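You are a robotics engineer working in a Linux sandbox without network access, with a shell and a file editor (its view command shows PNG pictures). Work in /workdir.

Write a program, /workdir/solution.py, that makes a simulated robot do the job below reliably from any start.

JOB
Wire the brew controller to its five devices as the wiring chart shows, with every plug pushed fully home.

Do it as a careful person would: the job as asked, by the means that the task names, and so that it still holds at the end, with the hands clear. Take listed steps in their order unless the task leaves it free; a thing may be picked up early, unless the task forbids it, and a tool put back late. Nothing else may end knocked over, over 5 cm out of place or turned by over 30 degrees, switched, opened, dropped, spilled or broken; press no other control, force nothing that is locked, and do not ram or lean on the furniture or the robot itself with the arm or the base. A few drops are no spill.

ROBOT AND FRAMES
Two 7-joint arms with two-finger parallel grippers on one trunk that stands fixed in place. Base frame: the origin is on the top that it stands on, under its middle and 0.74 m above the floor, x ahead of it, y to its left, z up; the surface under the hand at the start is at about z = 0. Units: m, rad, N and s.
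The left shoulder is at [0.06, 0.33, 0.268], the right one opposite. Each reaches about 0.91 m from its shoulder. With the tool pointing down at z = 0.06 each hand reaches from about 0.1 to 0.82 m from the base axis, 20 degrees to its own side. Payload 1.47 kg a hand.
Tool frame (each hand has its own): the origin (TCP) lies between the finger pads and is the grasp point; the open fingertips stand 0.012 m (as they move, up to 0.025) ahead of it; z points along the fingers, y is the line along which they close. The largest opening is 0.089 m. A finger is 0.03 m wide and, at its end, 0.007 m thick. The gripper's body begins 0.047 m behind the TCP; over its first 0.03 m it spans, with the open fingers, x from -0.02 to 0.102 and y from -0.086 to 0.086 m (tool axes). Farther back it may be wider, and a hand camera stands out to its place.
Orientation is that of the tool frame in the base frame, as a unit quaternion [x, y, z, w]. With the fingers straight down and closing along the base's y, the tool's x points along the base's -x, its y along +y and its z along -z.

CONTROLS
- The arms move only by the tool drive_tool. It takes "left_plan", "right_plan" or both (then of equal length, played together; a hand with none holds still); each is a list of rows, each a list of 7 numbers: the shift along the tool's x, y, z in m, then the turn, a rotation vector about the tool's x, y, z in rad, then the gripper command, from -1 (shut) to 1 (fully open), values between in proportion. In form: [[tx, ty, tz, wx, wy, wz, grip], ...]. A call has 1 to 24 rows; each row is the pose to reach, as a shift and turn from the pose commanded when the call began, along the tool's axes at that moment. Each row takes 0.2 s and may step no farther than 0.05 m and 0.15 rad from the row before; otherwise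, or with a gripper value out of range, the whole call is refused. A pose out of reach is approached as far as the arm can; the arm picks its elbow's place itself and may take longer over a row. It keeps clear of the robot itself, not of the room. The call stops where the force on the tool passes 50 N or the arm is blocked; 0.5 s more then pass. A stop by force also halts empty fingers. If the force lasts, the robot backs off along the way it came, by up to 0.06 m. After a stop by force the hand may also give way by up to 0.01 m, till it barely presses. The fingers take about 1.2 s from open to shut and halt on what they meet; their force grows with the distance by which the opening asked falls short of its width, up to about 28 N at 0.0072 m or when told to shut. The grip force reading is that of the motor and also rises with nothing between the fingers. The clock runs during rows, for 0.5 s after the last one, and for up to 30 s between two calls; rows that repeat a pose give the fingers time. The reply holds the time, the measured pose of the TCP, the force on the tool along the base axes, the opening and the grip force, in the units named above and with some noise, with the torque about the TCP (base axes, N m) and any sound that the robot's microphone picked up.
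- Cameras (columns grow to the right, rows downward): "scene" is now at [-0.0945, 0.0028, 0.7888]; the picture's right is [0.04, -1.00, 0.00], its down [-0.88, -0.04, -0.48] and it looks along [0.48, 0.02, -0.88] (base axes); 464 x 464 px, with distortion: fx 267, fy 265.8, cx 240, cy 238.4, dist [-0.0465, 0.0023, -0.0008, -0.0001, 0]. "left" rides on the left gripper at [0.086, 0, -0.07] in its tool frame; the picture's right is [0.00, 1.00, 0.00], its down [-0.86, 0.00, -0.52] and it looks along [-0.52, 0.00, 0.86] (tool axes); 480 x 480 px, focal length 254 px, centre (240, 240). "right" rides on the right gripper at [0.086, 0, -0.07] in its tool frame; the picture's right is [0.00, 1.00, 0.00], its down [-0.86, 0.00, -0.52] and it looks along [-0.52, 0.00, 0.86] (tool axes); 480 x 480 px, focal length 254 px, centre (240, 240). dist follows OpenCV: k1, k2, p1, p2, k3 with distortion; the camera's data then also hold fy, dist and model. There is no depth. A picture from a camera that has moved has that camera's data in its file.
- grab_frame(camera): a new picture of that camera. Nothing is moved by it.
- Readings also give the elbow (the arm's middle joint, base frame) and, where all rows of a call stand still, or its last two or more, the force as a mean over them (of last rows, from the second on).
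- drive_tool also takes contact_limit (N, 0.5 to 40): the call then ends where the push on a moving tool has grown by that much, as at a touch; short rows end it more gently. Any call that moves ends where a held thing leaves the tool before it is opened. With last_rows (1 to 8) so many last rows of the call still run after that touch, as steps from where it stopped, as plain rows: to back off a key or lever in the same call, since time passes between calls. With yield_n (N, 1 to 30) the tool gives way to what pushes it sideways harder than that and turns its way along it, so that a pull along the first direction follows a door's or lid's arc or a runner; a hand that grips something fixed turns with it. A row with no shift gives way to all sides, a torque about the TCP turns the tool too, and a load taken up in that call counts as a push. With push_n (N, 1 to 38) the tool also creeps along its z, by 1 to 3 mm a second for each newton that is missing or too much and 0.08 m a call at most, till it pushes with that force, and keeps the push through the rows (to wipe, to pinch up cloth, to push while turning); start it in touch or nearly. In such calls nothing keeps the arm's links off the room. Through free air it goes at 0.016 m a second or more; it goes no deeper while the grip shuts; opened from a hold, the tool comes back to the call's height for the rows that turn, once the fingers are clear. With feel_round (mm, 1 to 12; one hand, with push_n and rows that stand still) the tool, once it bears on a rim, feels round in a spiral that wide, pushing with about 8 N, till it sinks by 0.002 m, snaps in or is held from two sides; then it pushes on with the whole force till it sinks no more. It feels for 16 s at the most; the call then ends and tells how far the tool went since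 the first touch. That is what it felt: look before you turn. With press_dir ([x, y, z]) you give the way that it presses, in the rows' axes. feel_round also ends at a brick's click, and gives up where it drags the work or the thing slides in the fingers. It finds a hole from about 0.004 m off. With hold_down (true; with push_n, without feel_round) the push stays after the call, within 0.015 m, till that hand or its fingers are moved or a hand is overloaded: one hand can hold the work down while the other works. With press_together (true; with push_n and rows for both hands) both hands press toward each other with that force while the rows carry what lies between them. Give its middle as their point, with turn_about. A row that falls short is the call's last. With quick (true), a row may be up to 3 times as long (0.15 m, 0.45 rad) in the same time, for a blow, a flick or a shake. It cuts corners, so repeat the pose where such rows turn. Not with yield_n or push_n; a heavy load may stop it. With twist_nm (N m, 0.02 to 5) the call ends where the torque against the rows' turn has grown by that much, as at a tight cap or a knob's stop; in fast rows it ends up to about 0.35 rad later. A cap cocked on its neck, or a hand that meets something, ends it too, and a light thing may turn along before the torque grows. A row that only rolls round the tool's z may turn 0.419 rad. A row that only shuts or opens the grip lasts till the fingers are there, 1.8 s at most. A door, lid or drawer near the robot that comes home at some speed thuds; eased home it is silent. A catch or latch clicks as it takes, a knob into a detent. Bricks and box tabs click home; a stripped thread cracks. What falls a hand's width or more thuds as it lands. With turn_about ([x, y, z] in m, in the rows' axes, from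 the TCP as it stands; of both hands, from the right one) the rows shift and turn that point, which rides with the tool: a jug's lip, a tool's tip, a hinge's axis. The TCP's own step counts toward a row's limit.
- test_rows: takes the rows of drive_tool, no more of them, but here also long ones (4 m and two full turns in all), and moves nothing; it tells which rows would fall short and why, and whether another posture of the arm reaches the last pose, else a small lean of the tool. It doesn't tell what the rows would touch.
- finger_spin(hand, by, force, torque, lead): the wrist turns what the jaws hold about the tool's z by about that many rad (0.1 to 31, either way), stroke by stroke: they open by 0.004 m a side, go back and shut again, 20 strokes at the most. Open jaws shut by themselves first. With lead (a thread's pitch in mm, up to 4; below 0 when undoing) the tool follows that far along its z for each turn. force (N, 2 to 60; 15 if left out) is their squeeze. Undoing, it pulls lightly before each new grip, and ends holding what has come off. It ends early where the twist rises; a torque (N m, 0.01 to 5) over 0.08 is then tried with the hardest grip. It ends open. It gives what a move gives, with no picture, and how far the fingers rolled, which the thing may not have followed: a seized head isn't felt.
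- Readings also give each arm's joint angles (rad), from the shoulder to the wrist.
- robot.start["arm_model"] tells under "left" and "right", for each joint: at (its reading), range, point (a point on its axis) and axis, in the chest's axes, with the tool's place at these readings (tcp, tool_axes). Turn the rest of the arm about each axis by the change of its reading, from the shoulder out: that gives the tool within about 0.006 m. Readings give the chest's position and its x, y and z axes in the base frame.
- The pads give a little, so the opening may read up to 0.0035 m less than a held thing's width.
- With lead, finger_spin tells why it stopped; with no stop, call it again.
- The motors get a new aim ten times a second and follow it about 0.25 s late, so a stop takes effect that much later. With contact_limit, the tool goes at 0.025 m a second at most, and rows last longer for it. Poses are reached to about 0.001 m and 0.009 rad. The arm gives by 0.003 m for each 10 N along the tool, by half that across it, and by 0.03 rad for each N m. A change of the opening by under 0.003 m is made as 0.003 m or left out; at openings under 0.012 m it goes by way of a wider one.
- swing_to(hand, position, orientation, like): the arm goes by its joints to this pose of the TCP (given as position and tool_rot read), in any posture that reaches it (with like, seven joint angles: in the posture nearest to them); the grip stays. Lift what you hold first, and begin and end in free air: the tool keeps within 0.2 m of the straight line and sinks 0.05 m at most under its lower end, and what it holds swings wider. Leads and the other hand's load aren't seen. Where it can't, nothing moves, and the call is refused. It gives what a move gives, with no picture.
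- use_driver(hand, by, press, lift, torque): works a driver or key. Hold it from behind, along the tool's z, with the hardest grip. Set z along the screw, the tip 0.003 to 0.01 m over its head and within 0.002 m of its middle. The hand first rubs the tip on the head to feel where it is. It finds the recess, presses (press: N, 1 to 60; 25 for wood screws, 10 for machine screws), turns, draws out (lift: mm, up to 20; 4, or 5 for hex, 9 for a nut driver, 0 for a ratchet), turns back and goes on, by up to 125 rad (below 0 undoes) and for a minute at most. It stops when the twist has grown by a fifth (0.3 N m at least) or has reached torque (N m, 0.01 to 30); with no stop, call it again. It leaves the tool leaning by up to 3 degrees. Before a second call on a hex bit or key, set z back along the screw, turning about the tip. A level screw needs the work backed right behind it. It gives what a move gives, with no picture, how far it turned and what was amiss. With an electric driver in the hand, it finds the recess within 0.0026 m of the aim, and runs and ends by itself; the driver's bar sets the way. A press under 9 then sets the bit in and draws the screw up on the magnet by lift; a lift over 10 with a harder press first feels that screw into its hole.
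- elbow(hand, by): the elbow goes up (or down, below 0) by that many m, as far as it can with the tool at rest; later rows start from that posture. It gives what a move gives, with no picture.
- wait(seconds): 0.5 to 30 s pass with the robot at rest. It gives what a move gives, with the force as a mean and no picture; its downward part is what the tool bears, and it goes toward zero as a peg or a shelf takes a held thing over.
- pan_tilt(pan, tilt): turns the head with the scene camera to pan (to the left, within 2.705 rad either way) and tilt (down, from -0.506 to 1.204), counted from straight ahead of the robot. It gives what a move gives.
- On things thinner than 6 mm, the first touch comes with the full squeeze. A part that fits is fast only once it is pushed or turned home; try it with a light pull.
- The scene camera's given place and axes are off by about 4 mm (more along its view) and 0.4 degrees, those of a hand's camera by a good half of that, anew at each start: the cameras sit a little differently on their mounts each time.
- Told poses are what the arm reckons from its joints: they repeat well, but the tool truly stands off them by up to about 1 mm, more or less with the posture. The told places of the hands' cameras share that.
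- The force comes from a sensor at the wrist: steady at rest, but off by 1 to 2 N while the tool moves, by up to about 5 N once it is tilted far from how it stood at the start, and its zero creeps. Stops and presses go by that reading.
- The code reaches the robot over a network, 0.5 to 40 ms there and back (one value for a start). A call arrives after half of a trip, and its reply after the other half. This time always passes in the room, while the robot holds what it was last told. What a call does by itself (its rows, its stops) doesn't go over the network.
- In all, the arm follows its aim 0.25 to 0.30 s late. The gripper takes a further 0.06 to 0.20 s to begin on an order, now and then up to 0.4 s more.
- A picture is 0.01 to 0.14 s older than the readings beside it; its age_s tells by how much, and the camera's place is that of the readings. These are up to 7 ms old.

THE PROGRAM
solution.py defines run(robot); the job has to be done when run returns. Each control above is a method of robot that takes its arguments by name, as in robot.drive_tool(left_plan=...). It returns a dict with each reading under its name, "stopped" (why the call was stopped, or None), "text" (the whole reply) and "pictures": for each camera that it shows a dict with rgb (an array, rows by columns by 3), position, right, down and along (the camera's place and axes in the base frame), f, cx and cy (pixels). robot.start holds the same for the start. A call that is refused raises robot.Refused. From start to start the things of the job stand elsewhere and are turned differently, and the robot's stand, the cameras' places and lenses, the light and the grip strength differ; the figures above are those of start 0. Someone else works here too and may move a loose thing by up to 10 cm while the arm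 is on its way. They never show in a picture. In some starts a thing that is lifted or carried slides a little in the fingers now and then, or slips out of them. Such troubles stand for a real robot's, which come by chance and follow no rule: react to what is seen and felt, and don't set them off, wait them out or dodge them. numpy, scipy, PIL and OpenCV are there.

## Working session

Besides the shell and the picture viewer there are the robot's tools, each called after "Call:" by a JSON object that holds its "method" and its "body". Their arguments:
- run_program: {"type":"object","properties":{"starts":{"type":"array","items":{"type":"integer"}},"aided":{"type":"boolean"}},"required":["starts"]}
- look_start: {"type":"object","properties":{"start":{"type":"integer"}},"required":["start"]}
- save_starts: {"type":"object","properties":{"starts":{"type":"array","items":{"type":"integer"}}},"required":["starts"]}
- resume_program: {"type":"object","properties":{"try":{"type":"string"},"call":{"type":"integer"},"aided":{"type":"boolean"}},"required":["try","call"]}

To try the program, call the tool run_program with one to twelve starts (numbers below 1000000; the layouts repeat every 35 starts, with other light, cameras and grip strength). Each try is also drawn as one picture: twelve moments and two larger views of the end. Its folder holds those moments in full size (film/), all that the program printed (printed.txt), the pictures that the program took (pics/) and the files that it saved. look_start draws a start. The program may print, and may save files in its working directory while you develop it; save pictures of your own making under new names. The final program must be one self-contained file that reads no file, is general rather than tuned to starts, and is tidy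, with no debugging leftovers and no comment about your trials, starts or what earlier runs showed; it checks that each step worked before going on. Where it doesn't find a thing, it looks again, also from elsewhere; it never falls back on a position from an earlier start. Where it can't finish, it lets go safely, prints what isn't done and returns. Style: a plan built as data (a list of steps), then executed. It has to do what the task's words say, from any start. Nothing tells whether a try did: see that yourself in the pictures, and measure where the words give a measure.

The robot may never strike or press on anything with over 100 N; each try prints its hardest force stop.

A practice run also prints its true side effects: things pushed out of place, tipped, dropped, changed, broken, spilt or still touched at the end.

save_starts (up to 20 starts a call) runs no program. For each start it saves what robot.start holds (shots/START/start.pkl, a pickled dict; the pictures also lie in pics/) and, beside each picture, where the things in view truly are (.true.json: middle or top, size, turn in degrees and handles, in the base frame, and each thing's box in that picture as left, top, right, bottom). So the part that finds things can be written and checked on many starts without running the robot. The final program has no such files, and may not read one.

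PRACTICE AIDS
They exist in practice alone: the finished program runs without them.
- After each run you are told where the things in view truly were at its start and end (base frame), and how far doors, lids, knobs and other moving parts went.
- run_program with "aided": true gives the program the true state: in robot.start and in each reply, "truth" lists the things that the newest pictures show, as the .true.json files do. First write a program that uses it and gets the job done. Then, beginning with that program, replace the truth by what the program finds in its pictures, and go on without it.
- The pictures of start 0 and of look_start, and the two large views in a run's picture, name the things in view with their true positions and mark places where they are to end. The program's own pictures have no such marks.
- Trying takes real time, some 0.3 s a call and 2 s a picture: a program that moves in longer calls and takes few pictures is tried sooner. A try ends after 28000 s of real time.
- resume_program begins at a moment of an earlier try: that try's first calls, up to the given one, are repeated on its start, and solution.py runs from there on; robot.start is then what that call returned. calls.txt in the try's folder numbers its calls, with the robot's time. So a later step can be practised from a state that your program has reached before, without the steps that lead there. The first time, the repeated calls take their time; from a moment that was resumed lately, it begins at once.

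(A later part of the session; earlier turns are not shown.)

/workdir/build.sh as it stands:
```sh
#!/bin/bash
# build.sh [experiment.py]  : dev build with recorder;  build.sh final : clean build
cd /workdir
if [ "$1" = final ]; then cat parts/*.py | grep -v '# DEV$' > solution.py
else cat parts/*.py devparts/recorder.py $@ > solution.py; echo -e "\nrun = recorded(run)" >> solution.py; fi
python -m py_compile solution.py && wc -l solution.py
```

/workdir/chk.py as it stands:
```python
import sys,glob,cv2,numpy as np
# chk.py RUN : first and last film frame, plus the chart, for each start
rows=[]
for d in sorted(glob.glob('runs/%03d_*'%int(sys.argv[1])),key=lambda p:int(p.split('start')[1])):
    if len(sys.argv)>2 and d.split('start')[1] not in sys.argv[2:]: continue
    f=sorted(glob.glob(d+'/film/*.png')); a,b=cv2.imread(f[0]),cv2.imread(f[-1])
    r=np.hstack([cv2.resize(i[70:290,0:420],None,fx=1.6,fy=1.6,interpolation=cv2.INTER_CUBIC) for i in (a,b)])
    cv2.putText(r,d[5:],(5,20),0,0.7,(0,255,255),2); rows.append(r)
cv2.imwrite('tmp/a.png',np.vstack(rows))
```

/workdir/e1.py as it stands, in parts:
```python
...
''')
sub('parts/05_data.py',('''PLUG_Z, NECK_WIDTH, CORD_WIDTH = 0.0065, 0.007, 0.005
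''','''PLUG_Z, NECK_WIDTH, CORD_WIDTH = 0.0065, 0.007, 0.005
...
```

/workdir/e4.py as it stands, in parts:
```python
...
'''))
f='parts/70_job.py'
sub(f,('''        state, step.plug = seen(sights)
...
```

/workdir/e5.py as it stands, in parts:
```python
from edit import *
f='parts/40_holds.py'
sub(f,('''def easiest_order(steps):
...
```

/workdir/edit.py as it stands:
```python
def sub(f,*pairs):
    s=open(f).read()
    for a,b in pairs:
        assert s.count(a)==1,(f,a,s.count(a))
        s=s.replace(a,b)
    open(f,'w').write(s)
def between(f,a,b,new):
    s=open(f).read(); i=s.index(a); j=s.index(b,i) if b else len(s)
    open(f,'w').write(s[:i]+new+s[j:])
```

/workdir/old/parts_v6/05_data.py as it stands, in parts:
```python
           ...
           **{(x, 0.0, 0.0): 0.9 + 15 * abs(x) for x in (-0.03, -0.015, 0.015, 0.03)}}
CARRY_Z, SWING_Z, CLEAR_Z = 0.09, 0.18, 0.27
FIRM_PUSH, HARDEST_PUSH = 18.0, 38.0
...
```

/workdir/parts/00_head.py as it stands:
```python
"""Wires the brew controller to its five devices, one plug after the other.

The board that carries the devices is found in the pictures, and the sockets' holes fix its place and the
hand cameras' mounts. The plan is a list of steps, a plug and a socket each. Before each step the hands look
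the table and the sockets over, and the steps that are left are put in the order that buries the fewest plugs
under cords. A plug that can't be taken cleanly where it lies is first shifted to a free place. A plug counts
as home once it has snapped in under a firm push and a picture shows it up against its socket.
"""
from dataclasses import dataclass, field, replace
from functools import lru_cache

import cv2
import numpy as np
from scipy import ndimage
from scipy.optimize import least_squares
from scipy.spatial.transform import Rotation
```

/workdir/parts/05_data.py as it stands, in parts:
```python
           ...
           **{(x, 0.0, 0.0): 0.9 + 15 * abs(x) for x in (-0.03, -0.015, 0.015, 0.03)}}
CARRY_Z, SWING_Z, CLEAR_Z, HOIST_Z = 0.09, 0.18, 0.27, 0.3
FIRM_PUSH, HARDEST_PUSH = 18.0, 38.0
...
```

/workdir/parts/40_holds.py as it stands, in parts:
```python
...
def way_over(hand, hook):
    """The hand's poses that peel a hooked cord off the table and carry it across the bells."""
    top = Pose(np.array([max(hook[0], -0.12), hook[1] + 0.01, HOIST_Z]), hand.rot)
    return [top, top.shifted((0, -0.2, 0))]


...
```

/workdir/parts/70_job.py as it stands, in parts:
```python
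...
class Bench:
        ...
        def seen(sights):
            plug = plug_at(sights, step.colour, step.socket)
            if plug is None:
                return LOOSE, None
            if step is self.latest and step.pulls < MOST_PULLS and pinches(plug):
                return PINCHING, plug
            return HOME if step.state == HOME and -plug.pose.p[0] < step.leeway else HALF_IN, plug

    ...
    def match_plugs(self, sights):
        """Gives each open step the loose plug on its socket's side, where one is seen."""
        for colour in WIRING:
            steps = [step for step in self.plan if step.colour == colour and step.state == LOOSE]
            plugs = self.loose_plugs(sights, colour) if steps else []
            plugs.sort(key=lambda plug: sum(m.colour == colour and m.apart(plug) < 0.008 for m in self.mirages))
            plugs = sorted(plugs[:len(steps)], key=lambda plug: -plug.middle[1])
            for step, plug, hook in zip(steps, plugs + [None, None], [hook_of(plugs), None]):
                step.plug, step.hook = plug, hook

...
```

View /workdir/tmp/a.png

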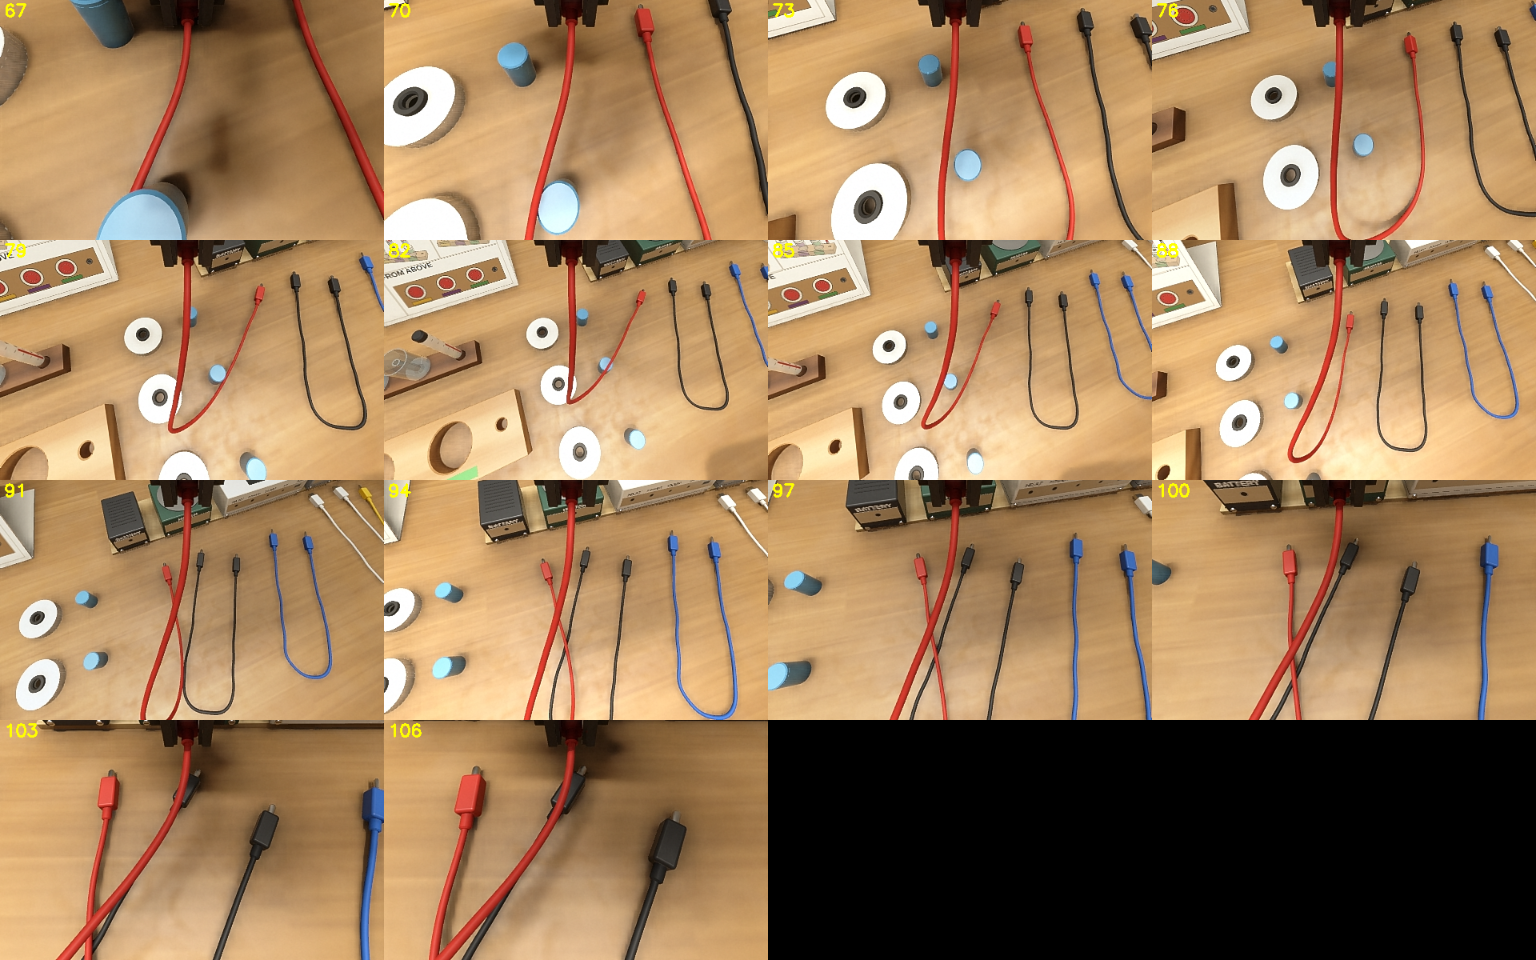

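```bash
cd /workdir && python - <<'E'
from edit import *
sub('parts/05_data.py',('CARRY_Z, SWING_Z, CLEAR_Z, HOIST_Z = 0.09, 0.18, 0.27, 0.3','CARRY_Z, SWING_Z, CLEAR_Z = 0.09, 0.18, 0.27'))
sub('parts/40_holds.py',('hook[1] + 0.01, HOIST_Z]','hook[1], CLEAR_Z]'))
sub('parts/00_head.py',('''under cords. A plug that can't be taken cleanly where it lies is first shifted to a free place. A plug counts
as home once it has snapped in under a firm push and a picture shows it up against its socket.
''','''under cords. A plug that can't be taken cleanly where it lies is first shifted to a free place, and a cord that
runs behind an airlock bell is lifted over it. A plug counts as home once it has snapped in under a firm push
and a picture shows it up against its socket.
'''))
sub('parts/70_job.py',('''        """Gives each open step the loose plug on its socket's side, where one is seen."""''','''        """Gives each open step the loose plug on its socket's side; a hooked cord is freed by its left plug."""'''))
E
diff -r old/parts_v6 parts; ./build.sh final; awk 'length>120' solution.py; grep -n "say(\|dev_\|\.tag\|DEV\|open(\|truth\|pickle" solution.py; cp solution.py old/final_c.py; md5sum solution.py
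```

```text
diff -r old/parts_v6/00_head.py parts/00_head.py
6,7c6,8
< under cords. A plug that can't be taken cleanly where it lies is first shifted to a free place. A plug counts
< as home once it has snapped in under a firm push and a picture shows it up against its socket.
---
> under cords. A plug that can't be taken cleanly where it lies is first shifted to a free place, and a cord that
> runs behind an airlock bell is lifted over it. A plug counts as home once it has snapped in under a firm push
> and a picture shows it up against its socket.
diff -r old/parts_v6/05_data.py parts/05_data.py
50c50
< WALL_Y, BELLS_Y = -0.555, 0.372
---
> WALL_Y, BELLS_Y, BELL_WIDTH = -0.555, 0.372, 0.02
diff -r old/parts_v6/40_holds.py parts/40_holds.py
49a50,61
> def hook_of(plugs):
>     """The point of a lead's cord that lies farthest behind the row of bells, or None where it passes before them."""
>     points = [(x, y) for plug in plugs for x, y in plug.cord if y > BELLS_Y + BELL_WIDTH and x > -0.25]
>     return max(points, key=lambda point: point[1], default=None)
> 
> 
> def way_over(hand, hook):
>     """The hand's poses that peel a hooked cord off the table and carry it across the bells."""
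>     top = Pose(np.array([max(hook[0], -0.12), hook[1], CLEAR_Z]), hand.rot)
>     return [top, top.shifted((0, -0.2, 0))]
> 
> 
171a184
>     hook: tuple = None  # where the cord runs behind a bell, which it would drag along
189c202
<         aside = np.clip(SOCKETS[self.socket][0] - self.plug.middle[1], -0.02, 0.02)
---
>         aside = -0.1 if self.hook else np.clip(SOCKETS[self.socket][0] - self.plug.middle[1], -0.02, 0.02)
245a259
>             cost += 50 * any(other.hook for other in left & leads[step.colour] - {step})
diff -r old/parts_v6/70_job.py parts/70_job.py
142c142
<         """Gives each open step the loose plug on its socket's side, where one is seen."""
---
>         """Gives each open step the loose plug on its socket's side; a hooked cord is freed by its left plug."""
147,148c147,149
<             for step, plug in zip(steps, sorted(plugs[:len(steps)], key=lambda plug: -plug.middle[1]) + [None, None]):
<                 step.plug = plug
---
>             plugs = sorted(plugs[:len(steps)], key=lambda plug: -plug.middle[1])
>             for step, plug, hook in zip(steps, plugs + [None, None], [hook_of(plugs), None]):
>                 step.plug, step.hook = plug, hook
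190a192
>             way_out += way_over(hold.hand, step.hook) if step.hook else []
265a268,269
>         if not all(arm.creep(self.board @ pose) for pose in move.way_out[2:]):
>             raise Setback("the cord doesn't come up from behind the bells")
1592 solution.py
ac58190d218695433dbba2a33bf86935  solution.py
```

Call:
{"method": "run_program", "body": {"starts": [64,99,134], "aided": false}}

```text
start 64: the program ran to its end; ended at 1100 s after 631 calls; force stops 0; side effects: none; picture: runs/033_start64/film.png
truly, at the start (base frame, m): red lead middle [0.351, 0.346, 0.003]; red plug middle [0.479, 0.327, 0.007], turned -111.0 degrees; red plug middle [0.454, 0.264, 0.007], turned -111.0 degrees; black lead middle [0.317, 0.213, 0.003]; black plug middle [0.446, 0.18, 0.007], turned -119.0 degrees; black plug middle [0.412, 0.121, 0.007], turned -119.0 degrees; blue lead middle [0.301, 0.054, 0.003]; blue plug middle [0.433, 0.026, 0.007], turned -117.0 degrees; blue plug middle [0.403, -0.035, 0.007], turned -117.0 degrees; white lead middle [0.353, -0.151, 0.003]; white plug middle [0.482, -0.12, 0.007], turned -90.0 degrees; white plug middle [0.48, -0.188, 0.007], turned -91.0 degrees; yellow lead middle [0.324, -0.241, 0.003]; yellow plug middle [0.461, -0.24, 0.007], turned -106.0 degrees; yellow plug middle [0.44, -0.305, 0.007], turned -106.0 degrees; airlock bell middle [0.445, 0.385, 0.019], turned -90.0 degrees
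truly, at the end (base frame, m): red lead middle [0.408, 0.079, 0.024]; red plug middle [0.502, 0.178, 0.042], turned -90.0 degrees; red plug middle [0.502, 0.074, 0.042], turned -90.0 degrees; black lead middle [0.39, 0.164, 0.024]; black plug middle [0.502, 0.29, 0.042], turned -90.0 degrees; black plug middle [0.502, 0.037, 0.042], turned -91.0 degrees; blue lead middle [0.396, -0.156, 0.019]; blue plug middle [0.504, -0.037, 0.042], turned -90.0 degrees; blue plug middle [0.504, -0.302, 0.042], turned -90.0 degrees; white lead middle [0.376, -0.105, 0.018]; white plug middle [0.501, -0.074, 0.042], turned -90.0 degrees; white plug middle [0.501, -0.152, 0.042], turned -90.0 degrees; yellow lead middle [0.388, -0.124, 0.023]; yellow plug middle [0.504, 0.0, 0.042], turned -89.0 degrees; yellow plug middle [0.504, -0.232, 0.042], turned -90.0 degrees; airlock bell middle [0.353, 0.382, 0.019], turned -91.0 degrees
All ten plugs are home.

start 99: the program ran to its end; ended at 1299 s after 755 calls; force stops 0; side effects: none; picture: runs/033_start99/film.png
truly, at the start (base frame, m): red lead middle [0.351, 0.347, 0.003]; red plug middle [0.478, 0.327, 0.007], turned -111.0 degrees; red plug middle [0.454, 0.264, 0.007], turned -111.0 degrees; black lead middle [0.317, 0.213, 0.003]; black plug middle [0.446, 0.18, 0.007], turned -119.0 degrees; black plug middle [0.412, 0.121, 0.007], turned -119.0 degrees; blue lead middle [0.301, 0.054, 0.003]; blue plug middle [0.433, 0.026, 0.007], turned -117.0 degrees; blue plug middle [0.403, -0.035, 0.007], turned -117.0 degrees; white lead middle [0.353, -0.151, 0.003]; white plug middle [0.482, -0.12, 0.007], turned -90.0 degrees; white plug middle [0.48, -0.188, 0.007], turned -91.0 degrees;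 yellow lead middle [0.324, -0.241, 0.003]; yellow plug middle [0.461, -0.24, 0.007], turned -106.0 degrees; yellow plug middle [0.44, -0.305, 0.007], turned -106.0 degrees; airlock bell middle [0.445, 0.385, 0.019], turned -90.0 degrees
truly, at the end (base frame, m): red lead middle [0.409, 0.079, 0.024]; red plug middle [0.501, 0.178, 0.042], turned -90.0 degrees; red plug middle [0.502, 0.074, 0.042], turned -90.0 degrees; black lead middle [0.39, 0.164, 0.023]; black plug middle [0.502, 0.29, 0.042], turned -90.0 degrees; black plug middle [0.502, 0.038, 0.042], turned -91.0 degrees; blue lead middle [0.395, -0.156, 0.019]; blue plug middle [0.504, -0.037, 0.042], turned -90.0 degrees; blue plug middle [0.504, -0.302, 0.042], turned -90.0 degrees; white lead middle [0.376, -0.105, 0.018]; white plug middle [0.501, -0.073, 0.042], turned -91.0 degrees; white plug middle [0.501, -0.152, 0.042], turned -90.0 degrees; yellow lead middle [0.389, -0.124, 0.023]; yellow plug middle [0.504, 0.0, 0.042], turned -90.0 degrees; yellow plug middle [0.504, -0.232, 0.042], turned -90.0 degrees; airlock bell middle [0.354, 0.382, 0.019], turned -92.0 degrees
The white plug for controller FAN needs another try: the plug doesn't go home.
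All ten plugs are home.

start 134: the program ran to its end; ended at 1167 s after 668 calls; force stops 0; side effects: none; picture: runs/033_start134/film.png
truly, at the start (base frame, m): red lead middle [0.351, 0.346, 0.003]; red plug middle [0.479, 0.327, 0.007], turned -111.0 degrees; red plug middle [0.454, 0.264, 0.007], turned -111.0 degrees; black lead middle [0.317, 0.213, 0.003]; black plug middle [0.446, 0.18, 0.007], turned -119.0 degrees; black plug middle [0.412, 0.121, 0.007], turned -119.0 degrees; blue lead middle [0.301, 0.054, 0.003]; blue plug middle [0.433, 0.026, 0.007], turned -117.0 degrees; blue plug middle [0.403, -0.035, 0.007], turned -117.0 degrees; white lead middle [0.353, -0.151, 0.003]; white plug middle [0.482, -0.12, 0.007], turned -90.0 degrees; white plug middle [0.48, -0.188, 0.007], turned -91.0 degrees; yellow lead middle [0.324, -0.241, 0.003]; yellow plug middle [0.461, -0.24, 0.007], turned -106.0 degrees; yellow plug middle [0.44, -0.305, 0.007], turned -106.0 degrees; airlock bell middle [0.445, 0.385, 0.019], turned -90.0 degrees
truly, at the end (base frame, m): red lead middle [0.408, 0.08, 0.024]; red plug middle [0.501, 0.178, 0.042], turned -90.0 degrees; red plug middle [0.501, 0.074, 0.042], turned -91.0 degrees; black lead middle [0.39, 0.161, 0.024]; black plug middle [0.502, 0.29, 0.042], turned -90.0 degrees; black plug middle [0.502, 0.037, 0.042], turned -90.0 degrees; blue lead middle [0.395, -0.154, 0.022]; blue plug middle [0.504, -0.037, 0.042], turned -90.0 degrees; blue plug middle [0.504, -0.302, 0.042], turned -91.0 degrees; white lead middle [0.376, -0.106, 0.018]; white plug middle [0.501, -0.074, 0.042], turned -90.0 degrees; white plug middle [0.501, -0.152, 0.042], turned -90.0 degrees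; yellow lead middle [0.388, -0.124, 0.023]; yellow plug middle [0.504, 0.0, 0.042], turned -90.0 degrees; yellow plug middle [0.504, -0.232, 0.042], turned -90.0 degrees; airlock bell middle [0.354, 0.383, 0.019], turned -92.0 degrees
All ten plugs are home.
```

```bash
cd /workdir && md5sum solution.py old/final_c.py && python chk.py 33
```

```text
ac58190d218695433dbba2a33bf86935  solution.py
ac58190d218695433dbba2a33bf86935  old/final_c.py
```

View /workdir/tmp/a.png

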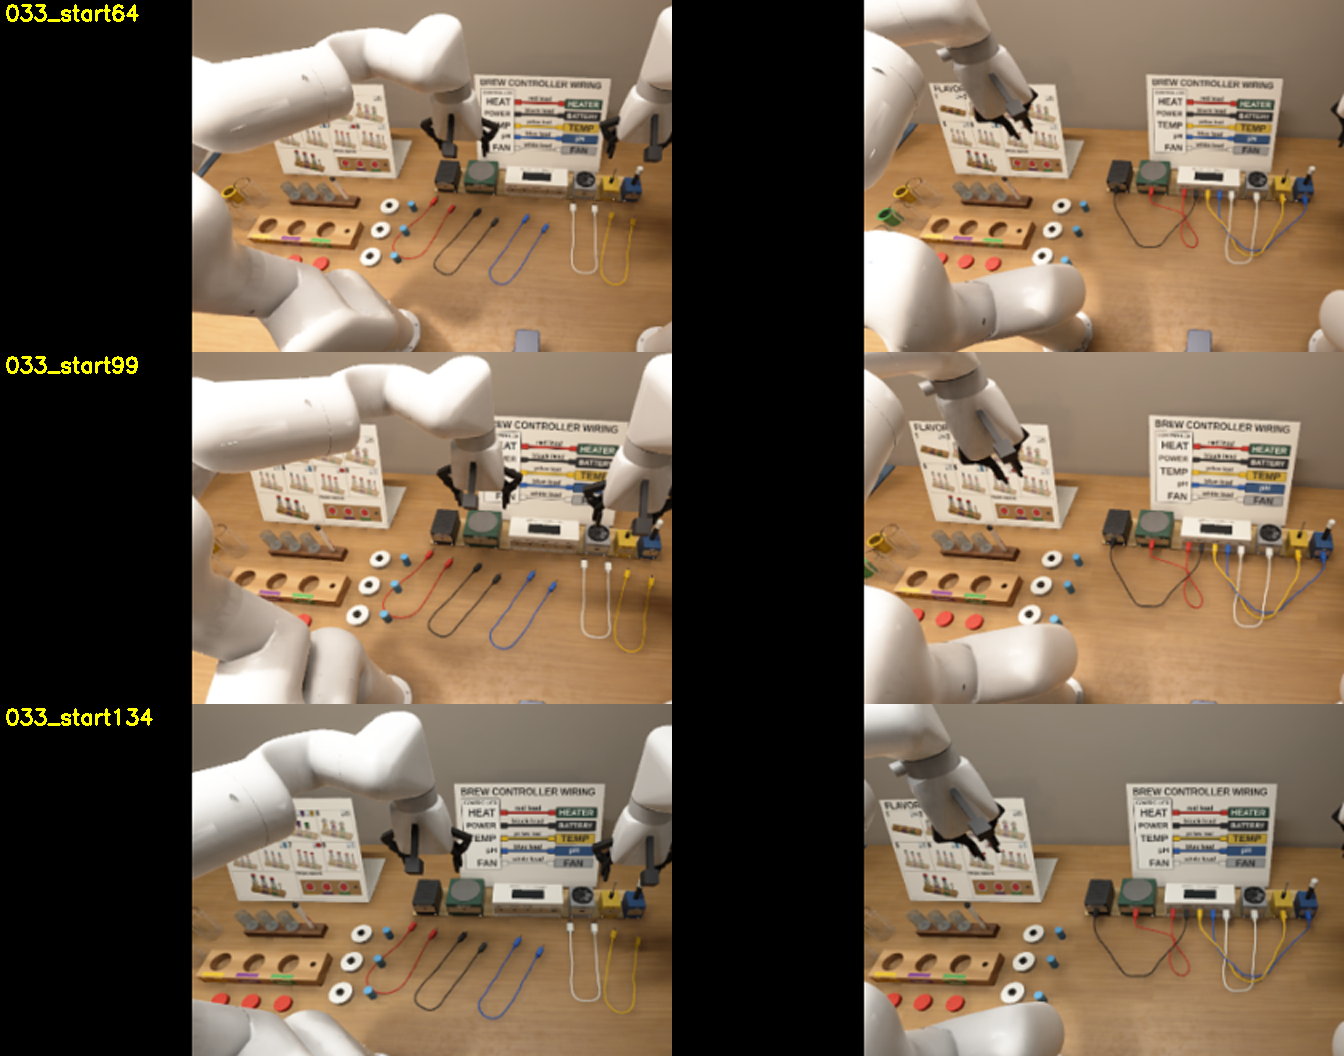

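Call:
{"method": "run_program", "body": {"starts": [140,143,153,156,158,162,165,168,170,174], "aided": false}}

```text
start 140: the program ran to its end; ended at 1042 s after 615 calls; force stops 0; side effects: none; picture: runs/034_start140/film.png
truly, at the start (base frame, m): red lead middle [0.263, 0.216, 0.003]; red plug middle [0.388, 0.271, 0.007], turned -79.0 degrees; red plug middle [0.391, 0.205, 0.007], turned -80.0 degrees; black lead middle [0.279, 0.141, 0.004]; black plug middle [0.403, 0.142, 0.007], turned -105.0 degrees; black plug middle [0.404, 0.079, 0.007], turned -105.0 degrees; blue lead middle [0.296, 0.038, 0.003]; blue plug middle [0.431, 0.027, 0.007], turned -109.0 degrees; blue plug middle [0.409, -0.037, 0.007], turned -109.0 degrees; white lead middle [0.261, -0.125, 0.003]; white plug middle [0.391, -0.095, 0.007], turned -92.0 degrees; white plug middle [0.388, -0.163, 0.007], turned -92.0 degrees; yellow lead middle [0.175, -0.219, 0.003]; yellow plug middle [0.309, -0.208, 0.007], turned -100.0 degrees; yellow plug middle [0.298, -0.275, 0.007], turned -100.0 degrees; airlock bell middle [0.305, 0.385, 0.019], turned -90.0 degrees
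truly, at the end (base frame, m): red lead middle [0.365, 0.183, 0.025]; red plug middle [0.452, 0.178, 0.042], turned -90.0 degrees; red plug middle [0.452, 0.075, 0.042], turned -92.0 degrees; black lead middle [0.353, 0.157, 0.025]; black plug middle [0.452, 0.29, 0.042], turned -89.0 degrees; black plug middle [0.452, 0.037, 0.042], turned -90.0 degrees; blue lead middle [0.342, -0.16, 0.022]; blue plug middle [0.454, -0.037, 0.042], turned -90.0 degrees; blue plug middle [0.454, -0.302, 0.042], turned -91.0 degrees; white lead middle [0.327, -0.121, 0.016]; white plug middle [0.451, -0.074, 0.042], turned -90.0 degrees; white plug middle [0.451, -0.152, 0.041], turned -90.0 degrees; yellow lead middle [0.338, -0.125, 0.022]; yellow plug middle [0.454, 0.0, 0.042], turned -89.0 degrees; yellow plug middle [0.454, -0.232, 0.041], turned -90.0 degrees; airlock bell middle [0.395, 0.385, 0.019], turned -90.0 degrees
All ten plugs are home.

start 143: the program ran to its end; ended at 1532 s after 936 calls; force stops 0; side effects: none; picture: runs/034_start143/film.png
truly, at the start (base frame, m): red lead middle [0.297, 0.262, 0.005]; red plug middle [0.387, 0.359, 0.007], turned -53.0 degrees; red plug middle [0.421, 0.306, 0.007], turned -57.0 degrees; black lead middle [0.303, 0.259, 0.004]; black plug middle [0.443, 0.252, 0.007], turned -106.0 degrees; black plug middle [0.408, 0.188, 0.007], turned -105.0 degrees; blue lead middle [0.271, 0.131, 0.003]; blue plug middle [0.405, 0.146, 0.007], turned -98.0 degrees; blue plug middle [0.395, 0.078, 0.007], turned -98.0 degrees; white lead middle [0.202, 0.007, 0.003]; white plug middle [0.324, 0.061, 0.007], turned -81.0 degrees; white plug middle [0.334, -0.007, 0.007], turned -81.0 degrees; yellow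 lead middle [0.241, -0.284, 0.003]; yellow plug middle [0.332, -0.184, 0.007], turned -57.0 degrees; yellow plug middle [0.369, -0.242, 0.007], turned -57.0 degrees; wiring chart middle [0.671, -0.013, 0.133], turned -92.0 degrees
truly, at the end (base frame, m): red lead middle [0.327, 0.176, 0.019]; red plug middle [0.451, 0.228, 0.042], turned -90.0 degrees; red plug middle [0.452, 0.124, 0.042], turned -90.0 degrees; black lead middle [0.351, 0.202, 0.025]; black plug middle [0.449, 0.339, 0.041], turned -88.0 degrees; black plug middle [0.451, 0.087, 0.042], turned -91.0 degrees; blue lead middle [0.377, -0.119, 0.033]; blue plug middle [0.454, 0.013, 0.042], turned -89.0 degrees; blue plug middle [0.454, -0.252, 0.042], turned -90.0 degrees; white lead middle [0.326, -0.069, 0.018]; white plug middle [0.451, -0.024, 0.042], turned -90.0 degrees; white plug middle [0.451, -0.102, 0.042], turned -89.0 degrees; yellow lead middle [0.338, -0.068, 0.018]; yellow plug middle [0.454, 0.05, 0.042], turned -90.0 degrees; yellow plug middle [0.454, -0.182, 0.042], turned -90.0 degrees; airlock bell middle [0.395, 0.435, 0.019], turned -90.0 degrees
The red plug for HEATER needs another try: the fingers don't hold the lead as they should.
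The red plug for HEATER needs another try: the fingers can't get down round the lead.
All ten plugs are home.

start 153: the program ran to its end; ended at 1138 s after 671 calls; force stops 0; side effects: none; picture: runs/034_start153/film.png
truly, at the start (base frame, m): red lead middle [0.184, 0.188, 0.003]; red plug middle [0.3, 0.253, 0.007], turned -76.0 degrees; red plug middle [0.317, 0.187, 0.007], turned -76.0 degrees; black lead middle [0.254, 0.099, 0.004]; black plug middle [0.38, 0.138, 0.007], turned -86.0 degrees; black plug middle [0.385, 0.071, 0.007], turned -88.0 degrees; blue lead middle [0.282, 0.031, 0.003]; blue plug middle [0.413, 0.0, 0.007], turned -111.0 degrees; blue plug middle [0.383, -0.059, 0.007], turned -118.0 degrees; white lead middle [0.298, -0.116, 0.004]; white plug middle [0.432, -0.122, 0.007], turned -108.0 degrees; white plug middle [0.41, -0.186, 0.007], turned -108.0 degrees; yellow lead middle [0.17, -0.113, 0.003]; yellow plug middle [0.302, -0.142, 0.007], turned -117.0 degrees; yellow plug middle [0.271, -0.203, 0.007], turned -117.0 degrees; wiring chart middle [0.673, -0.003, 0.133], turned -91.0 degrees
truly, at the end (base frame, m): red lead middle [0.326, 0.13, 0.02]; red plug middle [0.452, 0.178, 0.042], turned -90.0 degrees; red plug middle [0.452, 0.074, 0.042], turned -90.0 degrees; black lead middle [0.34, 0.163, 0.022]; black plug middle [0.452, 0.29, 0.042], turned -90.0 degrees; black plug middle [0.452, 0.037, 0.042], turned -90.0 degrees; blue lead middle [0.342, -0.159, 0.022]; blue plug middle [0.454, -0.037, 0.042], turned -90.0 degrees; blue plug middle [0.454, -0.302, 0.042], turned -91.0 degrees; white lead middle [0.326, -0.111, 0.02]; white plug middle [0.451, -0.074, 0.042], turned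 -90.0 degrees; white plug middle [0.451, -0.152, 0.042], turned -90.0 degrees; yellow lead middle [0.34, -0.13, 0.021]; yellow plug middle [0.454, 0.0, 0.042], turned -90.0 degrees; yellow plug middle [0.454, -0.232, 0.042], turned -90.0 degrees; airlock bell middle [0.395, 0.385, 0.019], turned -90.0 degrees
The yellow plug for TEMP needs another try: the fingers can't get down round the lead.
All ten plugs are home.

start 156: the program ran to its end; ended at 1020 s after 595 calls; force stops 0; side effects: none; picture: runs/034_start156/film.png
truly, at the start (base frame, m): red lead middle [0.329, 0.342, 0.003]; red plug middle [0.466, 0.352, 0.007], turned -109.0 degrees; red plug middle [0.443, 0.288, 0.007], turned -109.0 degrees; black lead middle [0.229, 0.176, 0.003]; black plug middle [0.361, 0.185, 0.007], turned -101.0 degrees; black plug middle [0.348, 0.118, 0.007], turned -101.0 degrees; blue lead middle [0.297, 0.073, 0.003]; blue plug middle [0.432, 0.105, 0.007], turned -97.0 degrees; blue plug middle [0.423, 0.037, 0.007], turned -97.0 degrees; white lead middle [0.233, -0.118, 0.003]; white plug middle [0.361, -0.086, 0.007], turned -91.0 degrees; white plug middle [0.36, -0.154, 0.007], turned -91.0 degrees; yellow lead middle [0.305, -0.306, 0.003]; yellow plug middle [0.387, -0.199, 0.007], turned -52.0 degrees; yellow plug middle [0.429, -0.253, 0.007], turned -52.0 degrees; airlock bell middle [0.395, 0.385, 0.019], turned -90.0 degrees
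truly, at the end (base frame, m): red lead middle [0.342, 0.106, 0.021]; red plug middle [0.451, 0.178, 0.042], turned -89.0 degrees; red plug middle [0.451, 0.074, 0.042], turned -90.0 degrees; black lead middle [0.341, 0.163, 0.017]; black plug middle [0.451, 0.29, 0.041], turned -90.0 degrees; black plug middle [0.451, 0.038, 0.041], turned -91.0 degrees; blue lead middle [0.38, -0.142, 0.039]; blue plug middle [0.454, -0.037, 0.042], turned -90.0 degrees; blue plug middle [0.454, -0.302, 0.042], turned -91.0 degrees; white lead middle [0.326, -0.118, 0.019]; white plug middle [0.451, -0.074, 0.042], turned -89.0 degrees; white plug middle [0.451, -0.152, 0.042], turned -89.0 degrees; yellow lead middle [0.337, -0.12, 0.025]; yellow plug middle [0.454, 0.0, 0.042], turned -90.0 degrees; yellow plug middle [0.454, -0.232, 0.042], turned -90.0 degrees; airlock bell middle [0.395, 0.385, 0.019], turned -90.0 degrees
All ten plugs are home.

start 158: the program ran to its end; ended at 1118 s after 643 calls; force stops 0; side effects: none; picture: runs/034_start158/film.png
truly, at the start (base frame, m): red lead middle [0.297, 0.247, 0.003]; red plug middle [0.427, 0.22, 0.007], turned -116.0 degrees; red plug middle [0.397, 0.159, 0.007], turned -117.0 degrees; black lead middle [0.346, 0.103, 0.003]; black plug middle [0.472, 0.16, 0.007], turned -94.0 degrees; black plug middle [0.468, 0.092, 0.007], turned -94.0 degrees; blue lead middle [0.343, -0.041, 0.003]; blue plug middle [0.474, -0.012, 0.007], turned -87.0 degrees; blue plug middle [0.474, -0.069, 0.007], turned -91.0 degrees; white lead middle [0.339, -0.095, 0.005]; white plug middle [0.466, -0.139, 0.007], turned -120.0 degrees; white plug middle [0.425, -0.194, 0.007], turned -122.0 degrees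; yellow lead middle [0.27, -0.318, 0.003]; yellow plug middle [0.398, -0.275, 0.007], turned -86.0 degrees; yellow plug middle [0.403, -0.342, 0.007], turned -86.0 degrees; airlock bell middle [0.355, 0.335, 0.019], turned -90.0 degrees
truly, at the end (base frame, m): red lead middle [0.376, 0.081, 0.019]; red plug middle [0.502, 0.128, 0.042], turned -90.0 degrees; red plug middle [0.501, 0.024, 0.042], turned -90.0 degrees; black lead middle [0.392, 0.103, 0.023]; black plug middle [0.502, 0.24, 0.042], turned -90.0 degrees; black plug middle [0.502, -0.013, 0.042], turned -91.0 degrees; blue lead middle [0.392, -0.209, 0.025]; blue plug middle [0.504, -0.087, 0.042], turned -90.0 degrees; blue plug middle [0.504, -0.352, 0.042], turned -91.0 degrees; white lead middle [0.376, -0.17, 0.018]; white plug middle [0.501, -0.124, 0.042], turned -89.0 degrees; white plug middle [0.501, -0.202, 0.042], turned -89.0 degrees; yellow lead middle [0.389, -0.179, 0.023]; yellow plug middle [0.504, -0.05, 0.042], turned -90.0 degrees; yellow plug middle [0.504, -0.282, 0.042], turned -90.0 degrees; stick thermometer middle [0.455, 0.55, 0.067], turned -90.0 degrees
All ten plugs are home.

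start 162: the program ran to its end; ended at 947 s after 575 calls; force stops 0; side effects: none; picture: runs/034_start162/film.png
truly, at the start (base frame, m): red lead middle [0.255, 0.254, 0.003]; red plug middle [0.387, 0.249, 0.007], turned -107.0 degrees; red plug middle [0.367, 0.184, 0.007], turned -107.0 degrees; black lead middle [0.213, 0.02, 0.003]; black plug middle [0.345, 0.031, 0.007], turned -100.0 degrees; black plug middle [0.333, -0.036, 0.007], turned -100.0 degrees; blue lead middle [0.296, 0.014, 0.008]; blue plug middle [0.424, -0.009, 0.007], turned -113.0 degrees; blue plug middle [0.398, -0.072, 0.007], turned -113.0 degrees; white lead middle [0.294, -0.113, 0.003]; white plug middle [0.426, -0.122, 0.007], turned -109.0 degrees; white plug middle [0.405, -0.186, 0.007], turned -109.0 degrees; yellow lead middle [0.282, -0.273, 0.003]; yellow plug middle [0.414, -0.245, 0.007], turned -92.0 degrees; yellow plug middle [0.411, -0.312, 0.007], turned -92.0 degrees; airlock bell middle [0.395, 0.335, 0.019], turned -90.0 degrees
truly, at the end (base frame, m): red lead middle [0.326, 0.08, 0.02]; red plug middle [0.451, 0.128, 0.042], turned -90.0 degrees; red plug middle [0.452, 0.024, 0.042], turned -90.0 degrees; black lead middle [0.34, 0.113, 0.023]; black plug middle [0.452, 0.24, 0.042], turned -90.0 degrees; black plug middle [0.452, -0.013, 0.042], turned -90.0 degrees; blue lead middle [0.341, -0.215, 0.025]; blue plug middle [0.454, -0.087, 0.042], turned -90.0 degrees; blue plug middle [0.454, -0.352, 0.042], turned -90.0 degrees; white lead middle [0.329, -0.14, 0.02]; white plug middle [0.451, -0.123, 0.042], turned -92.0 degrees; white plug middle [0.451, -0.202, 0.043], turned -91.0 degrees; yellow lead middle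 [0.337, -0.168, 0.021]; yellow plug middle [0.454, -0.05, 0.042], turned -90.0 degrees; yellow plug middle [0.454, -0.282, 0.042], turned -90.0 degrees; stick thermometer middle [0.405, 0.55, 0.067], turned -90.0 degrees
All ten plugs are home.

start 165: the program ran to its end; ended at 1096 s after 664 calls; force stops 0; side effects: none; picture: runs/034_start165/film.png
truly, at the start (base frame, m): red lead middle [0.273, 0.22, 0.003]; red plug middle [0.406, 0.215, 0.007], turned -107.0 degrees; red plug middle [0.386, 0.15, 0.007], turned -107.0 degrees; black lead middle [0.246, 0.099, 0.003]; black plug middle [0.379, 0.089, 0.007], turned -109.0 degrees; black plug middle [0.356, 0.024, 0.007], turned -109.0 degrees; blue lead middle [0.25, -0.05, 0.004]; blue plug middle [0.384, -0.058, 0.007], turned -105.0 degrees; blue plug middle [0.366, -0.121, 0.007], turned -111.0 degrees; white lead middle [0.308, -0.151, 0.003]; white plug middle [0.434, -0.193, 0.007], turned -123.0 degrees; white plug middle [0.396, -0.25, 0.007], turned -123.0 degrees; yellow lead middle [0.257, -0.406, 0.003]; yellow plug middle [0.351, -0.31, 0.007], turned -59.0 degrees; yellow plug middle [0.386, -0.368, 0.007], turned -59.0 degrees; wiring chart middle [0.674, -0.124, 0.133], turned -91.0 degrees
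truly, at the end (base frame, m): red lead middle [0.327, 0.035, 0.018]; red plug middle [0.452, 0.078, 0.042], turned -90.0 degrees; red plug middle [0.452, -0.026, 0.042], turned -90.0 degrees; black lead middle [0.339, 0.063, 0.023]; black plug middle [0.452, 0.19, 0.042], turned -90.0 degrees; black plug middle [0.452, -0.063, 0.042], turned -90.0 degrees; blue lead middle [0.341, -0.27, 0.024]; blue plug middle [0.454, -0.137, 0.042], turned -90.0 degrees; blue plug middle [0.454, -0.402, 0.042], turned -90.0 degrees; white lead middle [0.326, -0.22, 0.019]; white plug middle [0.451, -0.174, 0.042], turned -89.0 degrees; white plug middle [0.452, -0.252, 0.042], turned -90.0 degrees; yellow lead middle [0.337, -0.217, 0.02]; yellow plug middle [0.454, -0.1, 0.042], turned -90.0 degrees; yellow plug middle [0.454, -0.332, 0.042], turned -90.0 degrees; stick thermometer middle [0.405, 0.5, 0.067], turned -90.0 degrees
The white plug for controller FAN needs another try: the plug doesn't go home.
All ten plugs are home.

start 168: the program ran to its end; ended at 2094 s after 1292 calls; force stops 0; side effects: none; picture: runs/034_start168/film.png
truly, at the start (base frame, m): red lead middle [0.246, 0.343, 0.003]; red plug middle [0.375, 0.312, 0.007], turned -118.0 degrees; red plug middle [0.343, 0.252, 0.007], turned -118.0 degrees; black lead middle [0.331, 0.212, 0.003]; black plug middle [0.467, 0.214, 0.007], turned -110.0 degrees; black plug middle [0.444, 0.151, 0.007], turned -110.0 degrees; blue lead middle [0.349, 0.03, 0.003]; blue plug middle [0.48, 0.066, 0.007], turned -89.0 degrees; blue plug middle [0.48, -0.002, 0.007], turned -89.0 degrees; white lead middle [0.24, -0.001, 0.004]; white plug middle [0.365, 0.047, 0.007], turned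 -82.0 degrees; white plug middle [0.371, -0.021, 0.007], turned -84.0 degrees; yellow lead middle [0.296, -0.177, 0.003]; yellow plug middle [0.396, -0.086, 0.007], turned -63.0 degrees; yellow plug middle [0.427, -0.147, 0.007], turned -63.0 degrees; airlock bell middle [0.445, 0.435, 0.019], turned -90.0 degrees
truly, at the end (base frame, m): red lead middle [0.376, 0.173, 0.02]; red plug middle [0.502, 0.228, 0.042], turned -90.0 degrees; red plug middle [0.502, 0.124, 0.042], turned -90.0 degrees; black lead middle [0.391, 0.208, 0.02]; black plug middle [0.501, 0.34, 0.042], turned -90.0 degrees; black plug middle [0.502, 0.087, 0.042], turned -90.0 degrees; blue lead middle [0.392, -0.117, 0.021]; blue plug middle [0.504, 0.013, 0.042], turned -90.0 degrees; blue plug middle [0.504, -0.252, 0.042], turned -91.0 degrees; white lead middle [0.34, -0.029, 0.015]; white plug middle [0.501, -0.024, 0.042], turned -90.0 degrees; white plug middle [0.382, -0.093, 0.009], turned -38.0 degrees; yellow lead middle [0.387, -0.069, 0.021]; yellow plug middle [0.504, 0.05, 0.042], turned -90.0 degrees; yellow plug middle [0.504, -0.182, 0.042], turned -90.0 degrees; airlock bell middle [0.355, 0.435, 0.019], turned -90.0 degrees
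The white plug for FAN needs another try: the plug doesn't go home.
The white plug for FAN needs another try: the plug doesn't go home.
The white plug for FAN needs another try: the fingers can't get down round the lead.
The white plug for FAN needs another try: the plug doesn't go home.
The white plug for FAN needs another try: the fingers can't get down round the lead.
The white plug for FAN needs another try: the fingers can't get down round the lead.
The white plug for FAN needs another try: the plug doesn't go home.
The white plug for FAN needs another try: the plug doesn't go home.
The white plug for FAN needs another try: the fingers can't get down round the lead.
The white plug for FAN needs another try: the plug doesn't go home.
The white plug for FAN needs another try: the plug doesn't go home.
Not done: the white lead is not in FAN.

start 170: the program ran to its end; ended at 1110 s after 645 calls; force stops 0; side effects: none; picture: runs/034_start170/film.png
truly, at the start (base frame, m): red lead middle [0.341, 0.315, 0.003]; red plug middle [0.47, 0.282, 0.007], turned -119.0 degrees; red plug middle [0.437, 0.223, 0.007], turned -119.0 degrees; black lead middle [0.315, 0.054, 0.003]; black plug middle [0.417, 0.138, 0.007], turned -65.0 degrees; black plug middle [0.446, 0.077, 0.007], turned -65.0 degrees; blue lead middle [0.359, -0.179, 0.003]; blue plug middle [0.465, -0.088, 0.007], turned -65.0 degrees; blue plug middle [0.486, -0.153, 0.007], turned -59.0 degrees; white lead middle [0.287, -0.199, 0.004]; white plug middle [0.383, -0.11, 0.007], turned -63.0 degrees; white plug middle [0.398, -0.14, 0.007], turned -48.0 degrees; yellow lead middle [0.304, -0.348, 0.003]; yellow plug middle [0.409, -0.263, 0.007], turned -66.0 degrees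; yellow plug middle [0.437, -0.326, 0.007], turned -66.0 degrees; airlock bell middle [0.355, 0.385, 0.019], turned -90.0 degrees
truly, at the end (base frame, m): red lead middle [0.376, 0.13, 0.02]; red plug middle [0.502, 0.178, 0.042], turned -90.0 degrees; red plug middle [0.502, 0.074, 0.042], turned -90.0 degrees; black lead middle [0.39, 0.162, 0.022]; black plug middle [0.502, 0.29, 0.042], turned -90.0 degrees; black plug middle [0.502, 0.037, 0.042], turned -90.0 degrees; blue lead middle [0.394, -0.17, 0.023]; blue plug middle [0.504, -0.037, 0.042], turned -90.0 degrees; blue plug middle [0.504, -0.302, 0.042], turned -90.0 degrees; white lead middle [0.376, -0.121, 0.017]; white plug middle [0.501, -0.074, 0.042], turned -90.0 degrees; white plug middle [0.501, -0.153, 0.041], turned -89.0 degrees; yellow lead middle [0.387, -0.12, 0.022]; yellow plug middle [0.504, 0.0, 0.042], turned -89.0 degrees; yellow plug middle [0.504, -0.232, 0.042], turned -90.0 degrees; airlock bell middle [0.355, 0.385, 0.019], turned -90.0 degrees
All ten plugs are home.

start 174: the program ran to its end; ended at 1344 s after 823 calls; force stops 0; side effects: none; picture: runs/034_start174/film.png
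truly, at the start (base frame, m): red lead middle [0.194, 0.188, 0.003]; red plug middle [0.313, 0.249, 0.007], turned -75.0 degrees; red plug middle [0.326, 0.183, 0.007], turned -78.0 degrees; black lead middle [0.303, 0.278, 0.003]; black plug middle [0.431, 0.24, 0.007], turned -122.0 degrees; black plug middle [0.395, 0.182, 0.007], turned -120.0 degrees; blue lead middle [0.294, 0.088, 0.003]; blue plug middle [0.424, 0.125, 0.007], turned -88.0 degrees; blue plug middle [0.425, 0.057, 0.007], turned -89.0 degrees; white lead middle [0.197, 0.011, 0.003]; white plug middle [0.326, 0.016, 0.007], turned -99.0 degrees; white plug middle [0.322, -0.029, 0.007], turned -98.0 degrees; yellow lead middle [0.273, -0.296, 0.003]; yellow plug middle [0.358, -0.19, 0.007], turned -53.0 degrees; yellow plug middle [0.398, -0.245, 0.007], turned -53.0 degrees; airlock bell middle [0.395, 0.435, 0.019], turned -90.0 degrees
truly, at the end (base frame, m): red lead middle [0.326, 0.171, 0.02]; red plug middle [0.451, 0.227, 0.042], turned -87.0 degrees; red plug middle [0.452, 0.124, 0.042], turned -90.0 degrees; black lead middle [0.34, 0.214, 0.021]; black plug middle [0.452, 0.34, 0.042], turned -90.0 degrees; black plug middle [0.451, 0.087, 0.041], turned -91.0 degrees; blue lead middle [0.379, -0.129, 0.031]; blue plug middle [0.454, 0.013, 0.042], turned -89.0 degrees; blue plug middle [0.454, -0.252, 0.042], turned -90.0 degrees; white lead middle [0.327, -0.064, 0.015]; white plug middle [0.451, -0.024, 0.041], turned -89.0 degrees; white plug middle [0.451, -0.102, 0.041], turned -90.0 degrees; yellow lead middle [0.337, -0.066, 0.021]; yellow plug middle [0.454, 0.05, 0.042], turned -90.0 degrees; yellow plug middle [0.454, -0.182, 0.042], turned -90.0 degrees;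 airlock bell middle [0.395, 0.435, 0.019], turned -90.0 degrees
The blue plug for pH needs another try: the plug is not where it was seen.
The blue plug for pH needs another try: the plug is not where it was seen.
The blue plug for pH needs another try: the plug is not where it was seen.
The blue plug for pH needs another try: the plug is not where it was seen.
The blue plug for pH needs another try: something holds the lead back.
The blue plug for pH needs another try: the plug is not where it was seen.
All ten plugs are home.
```

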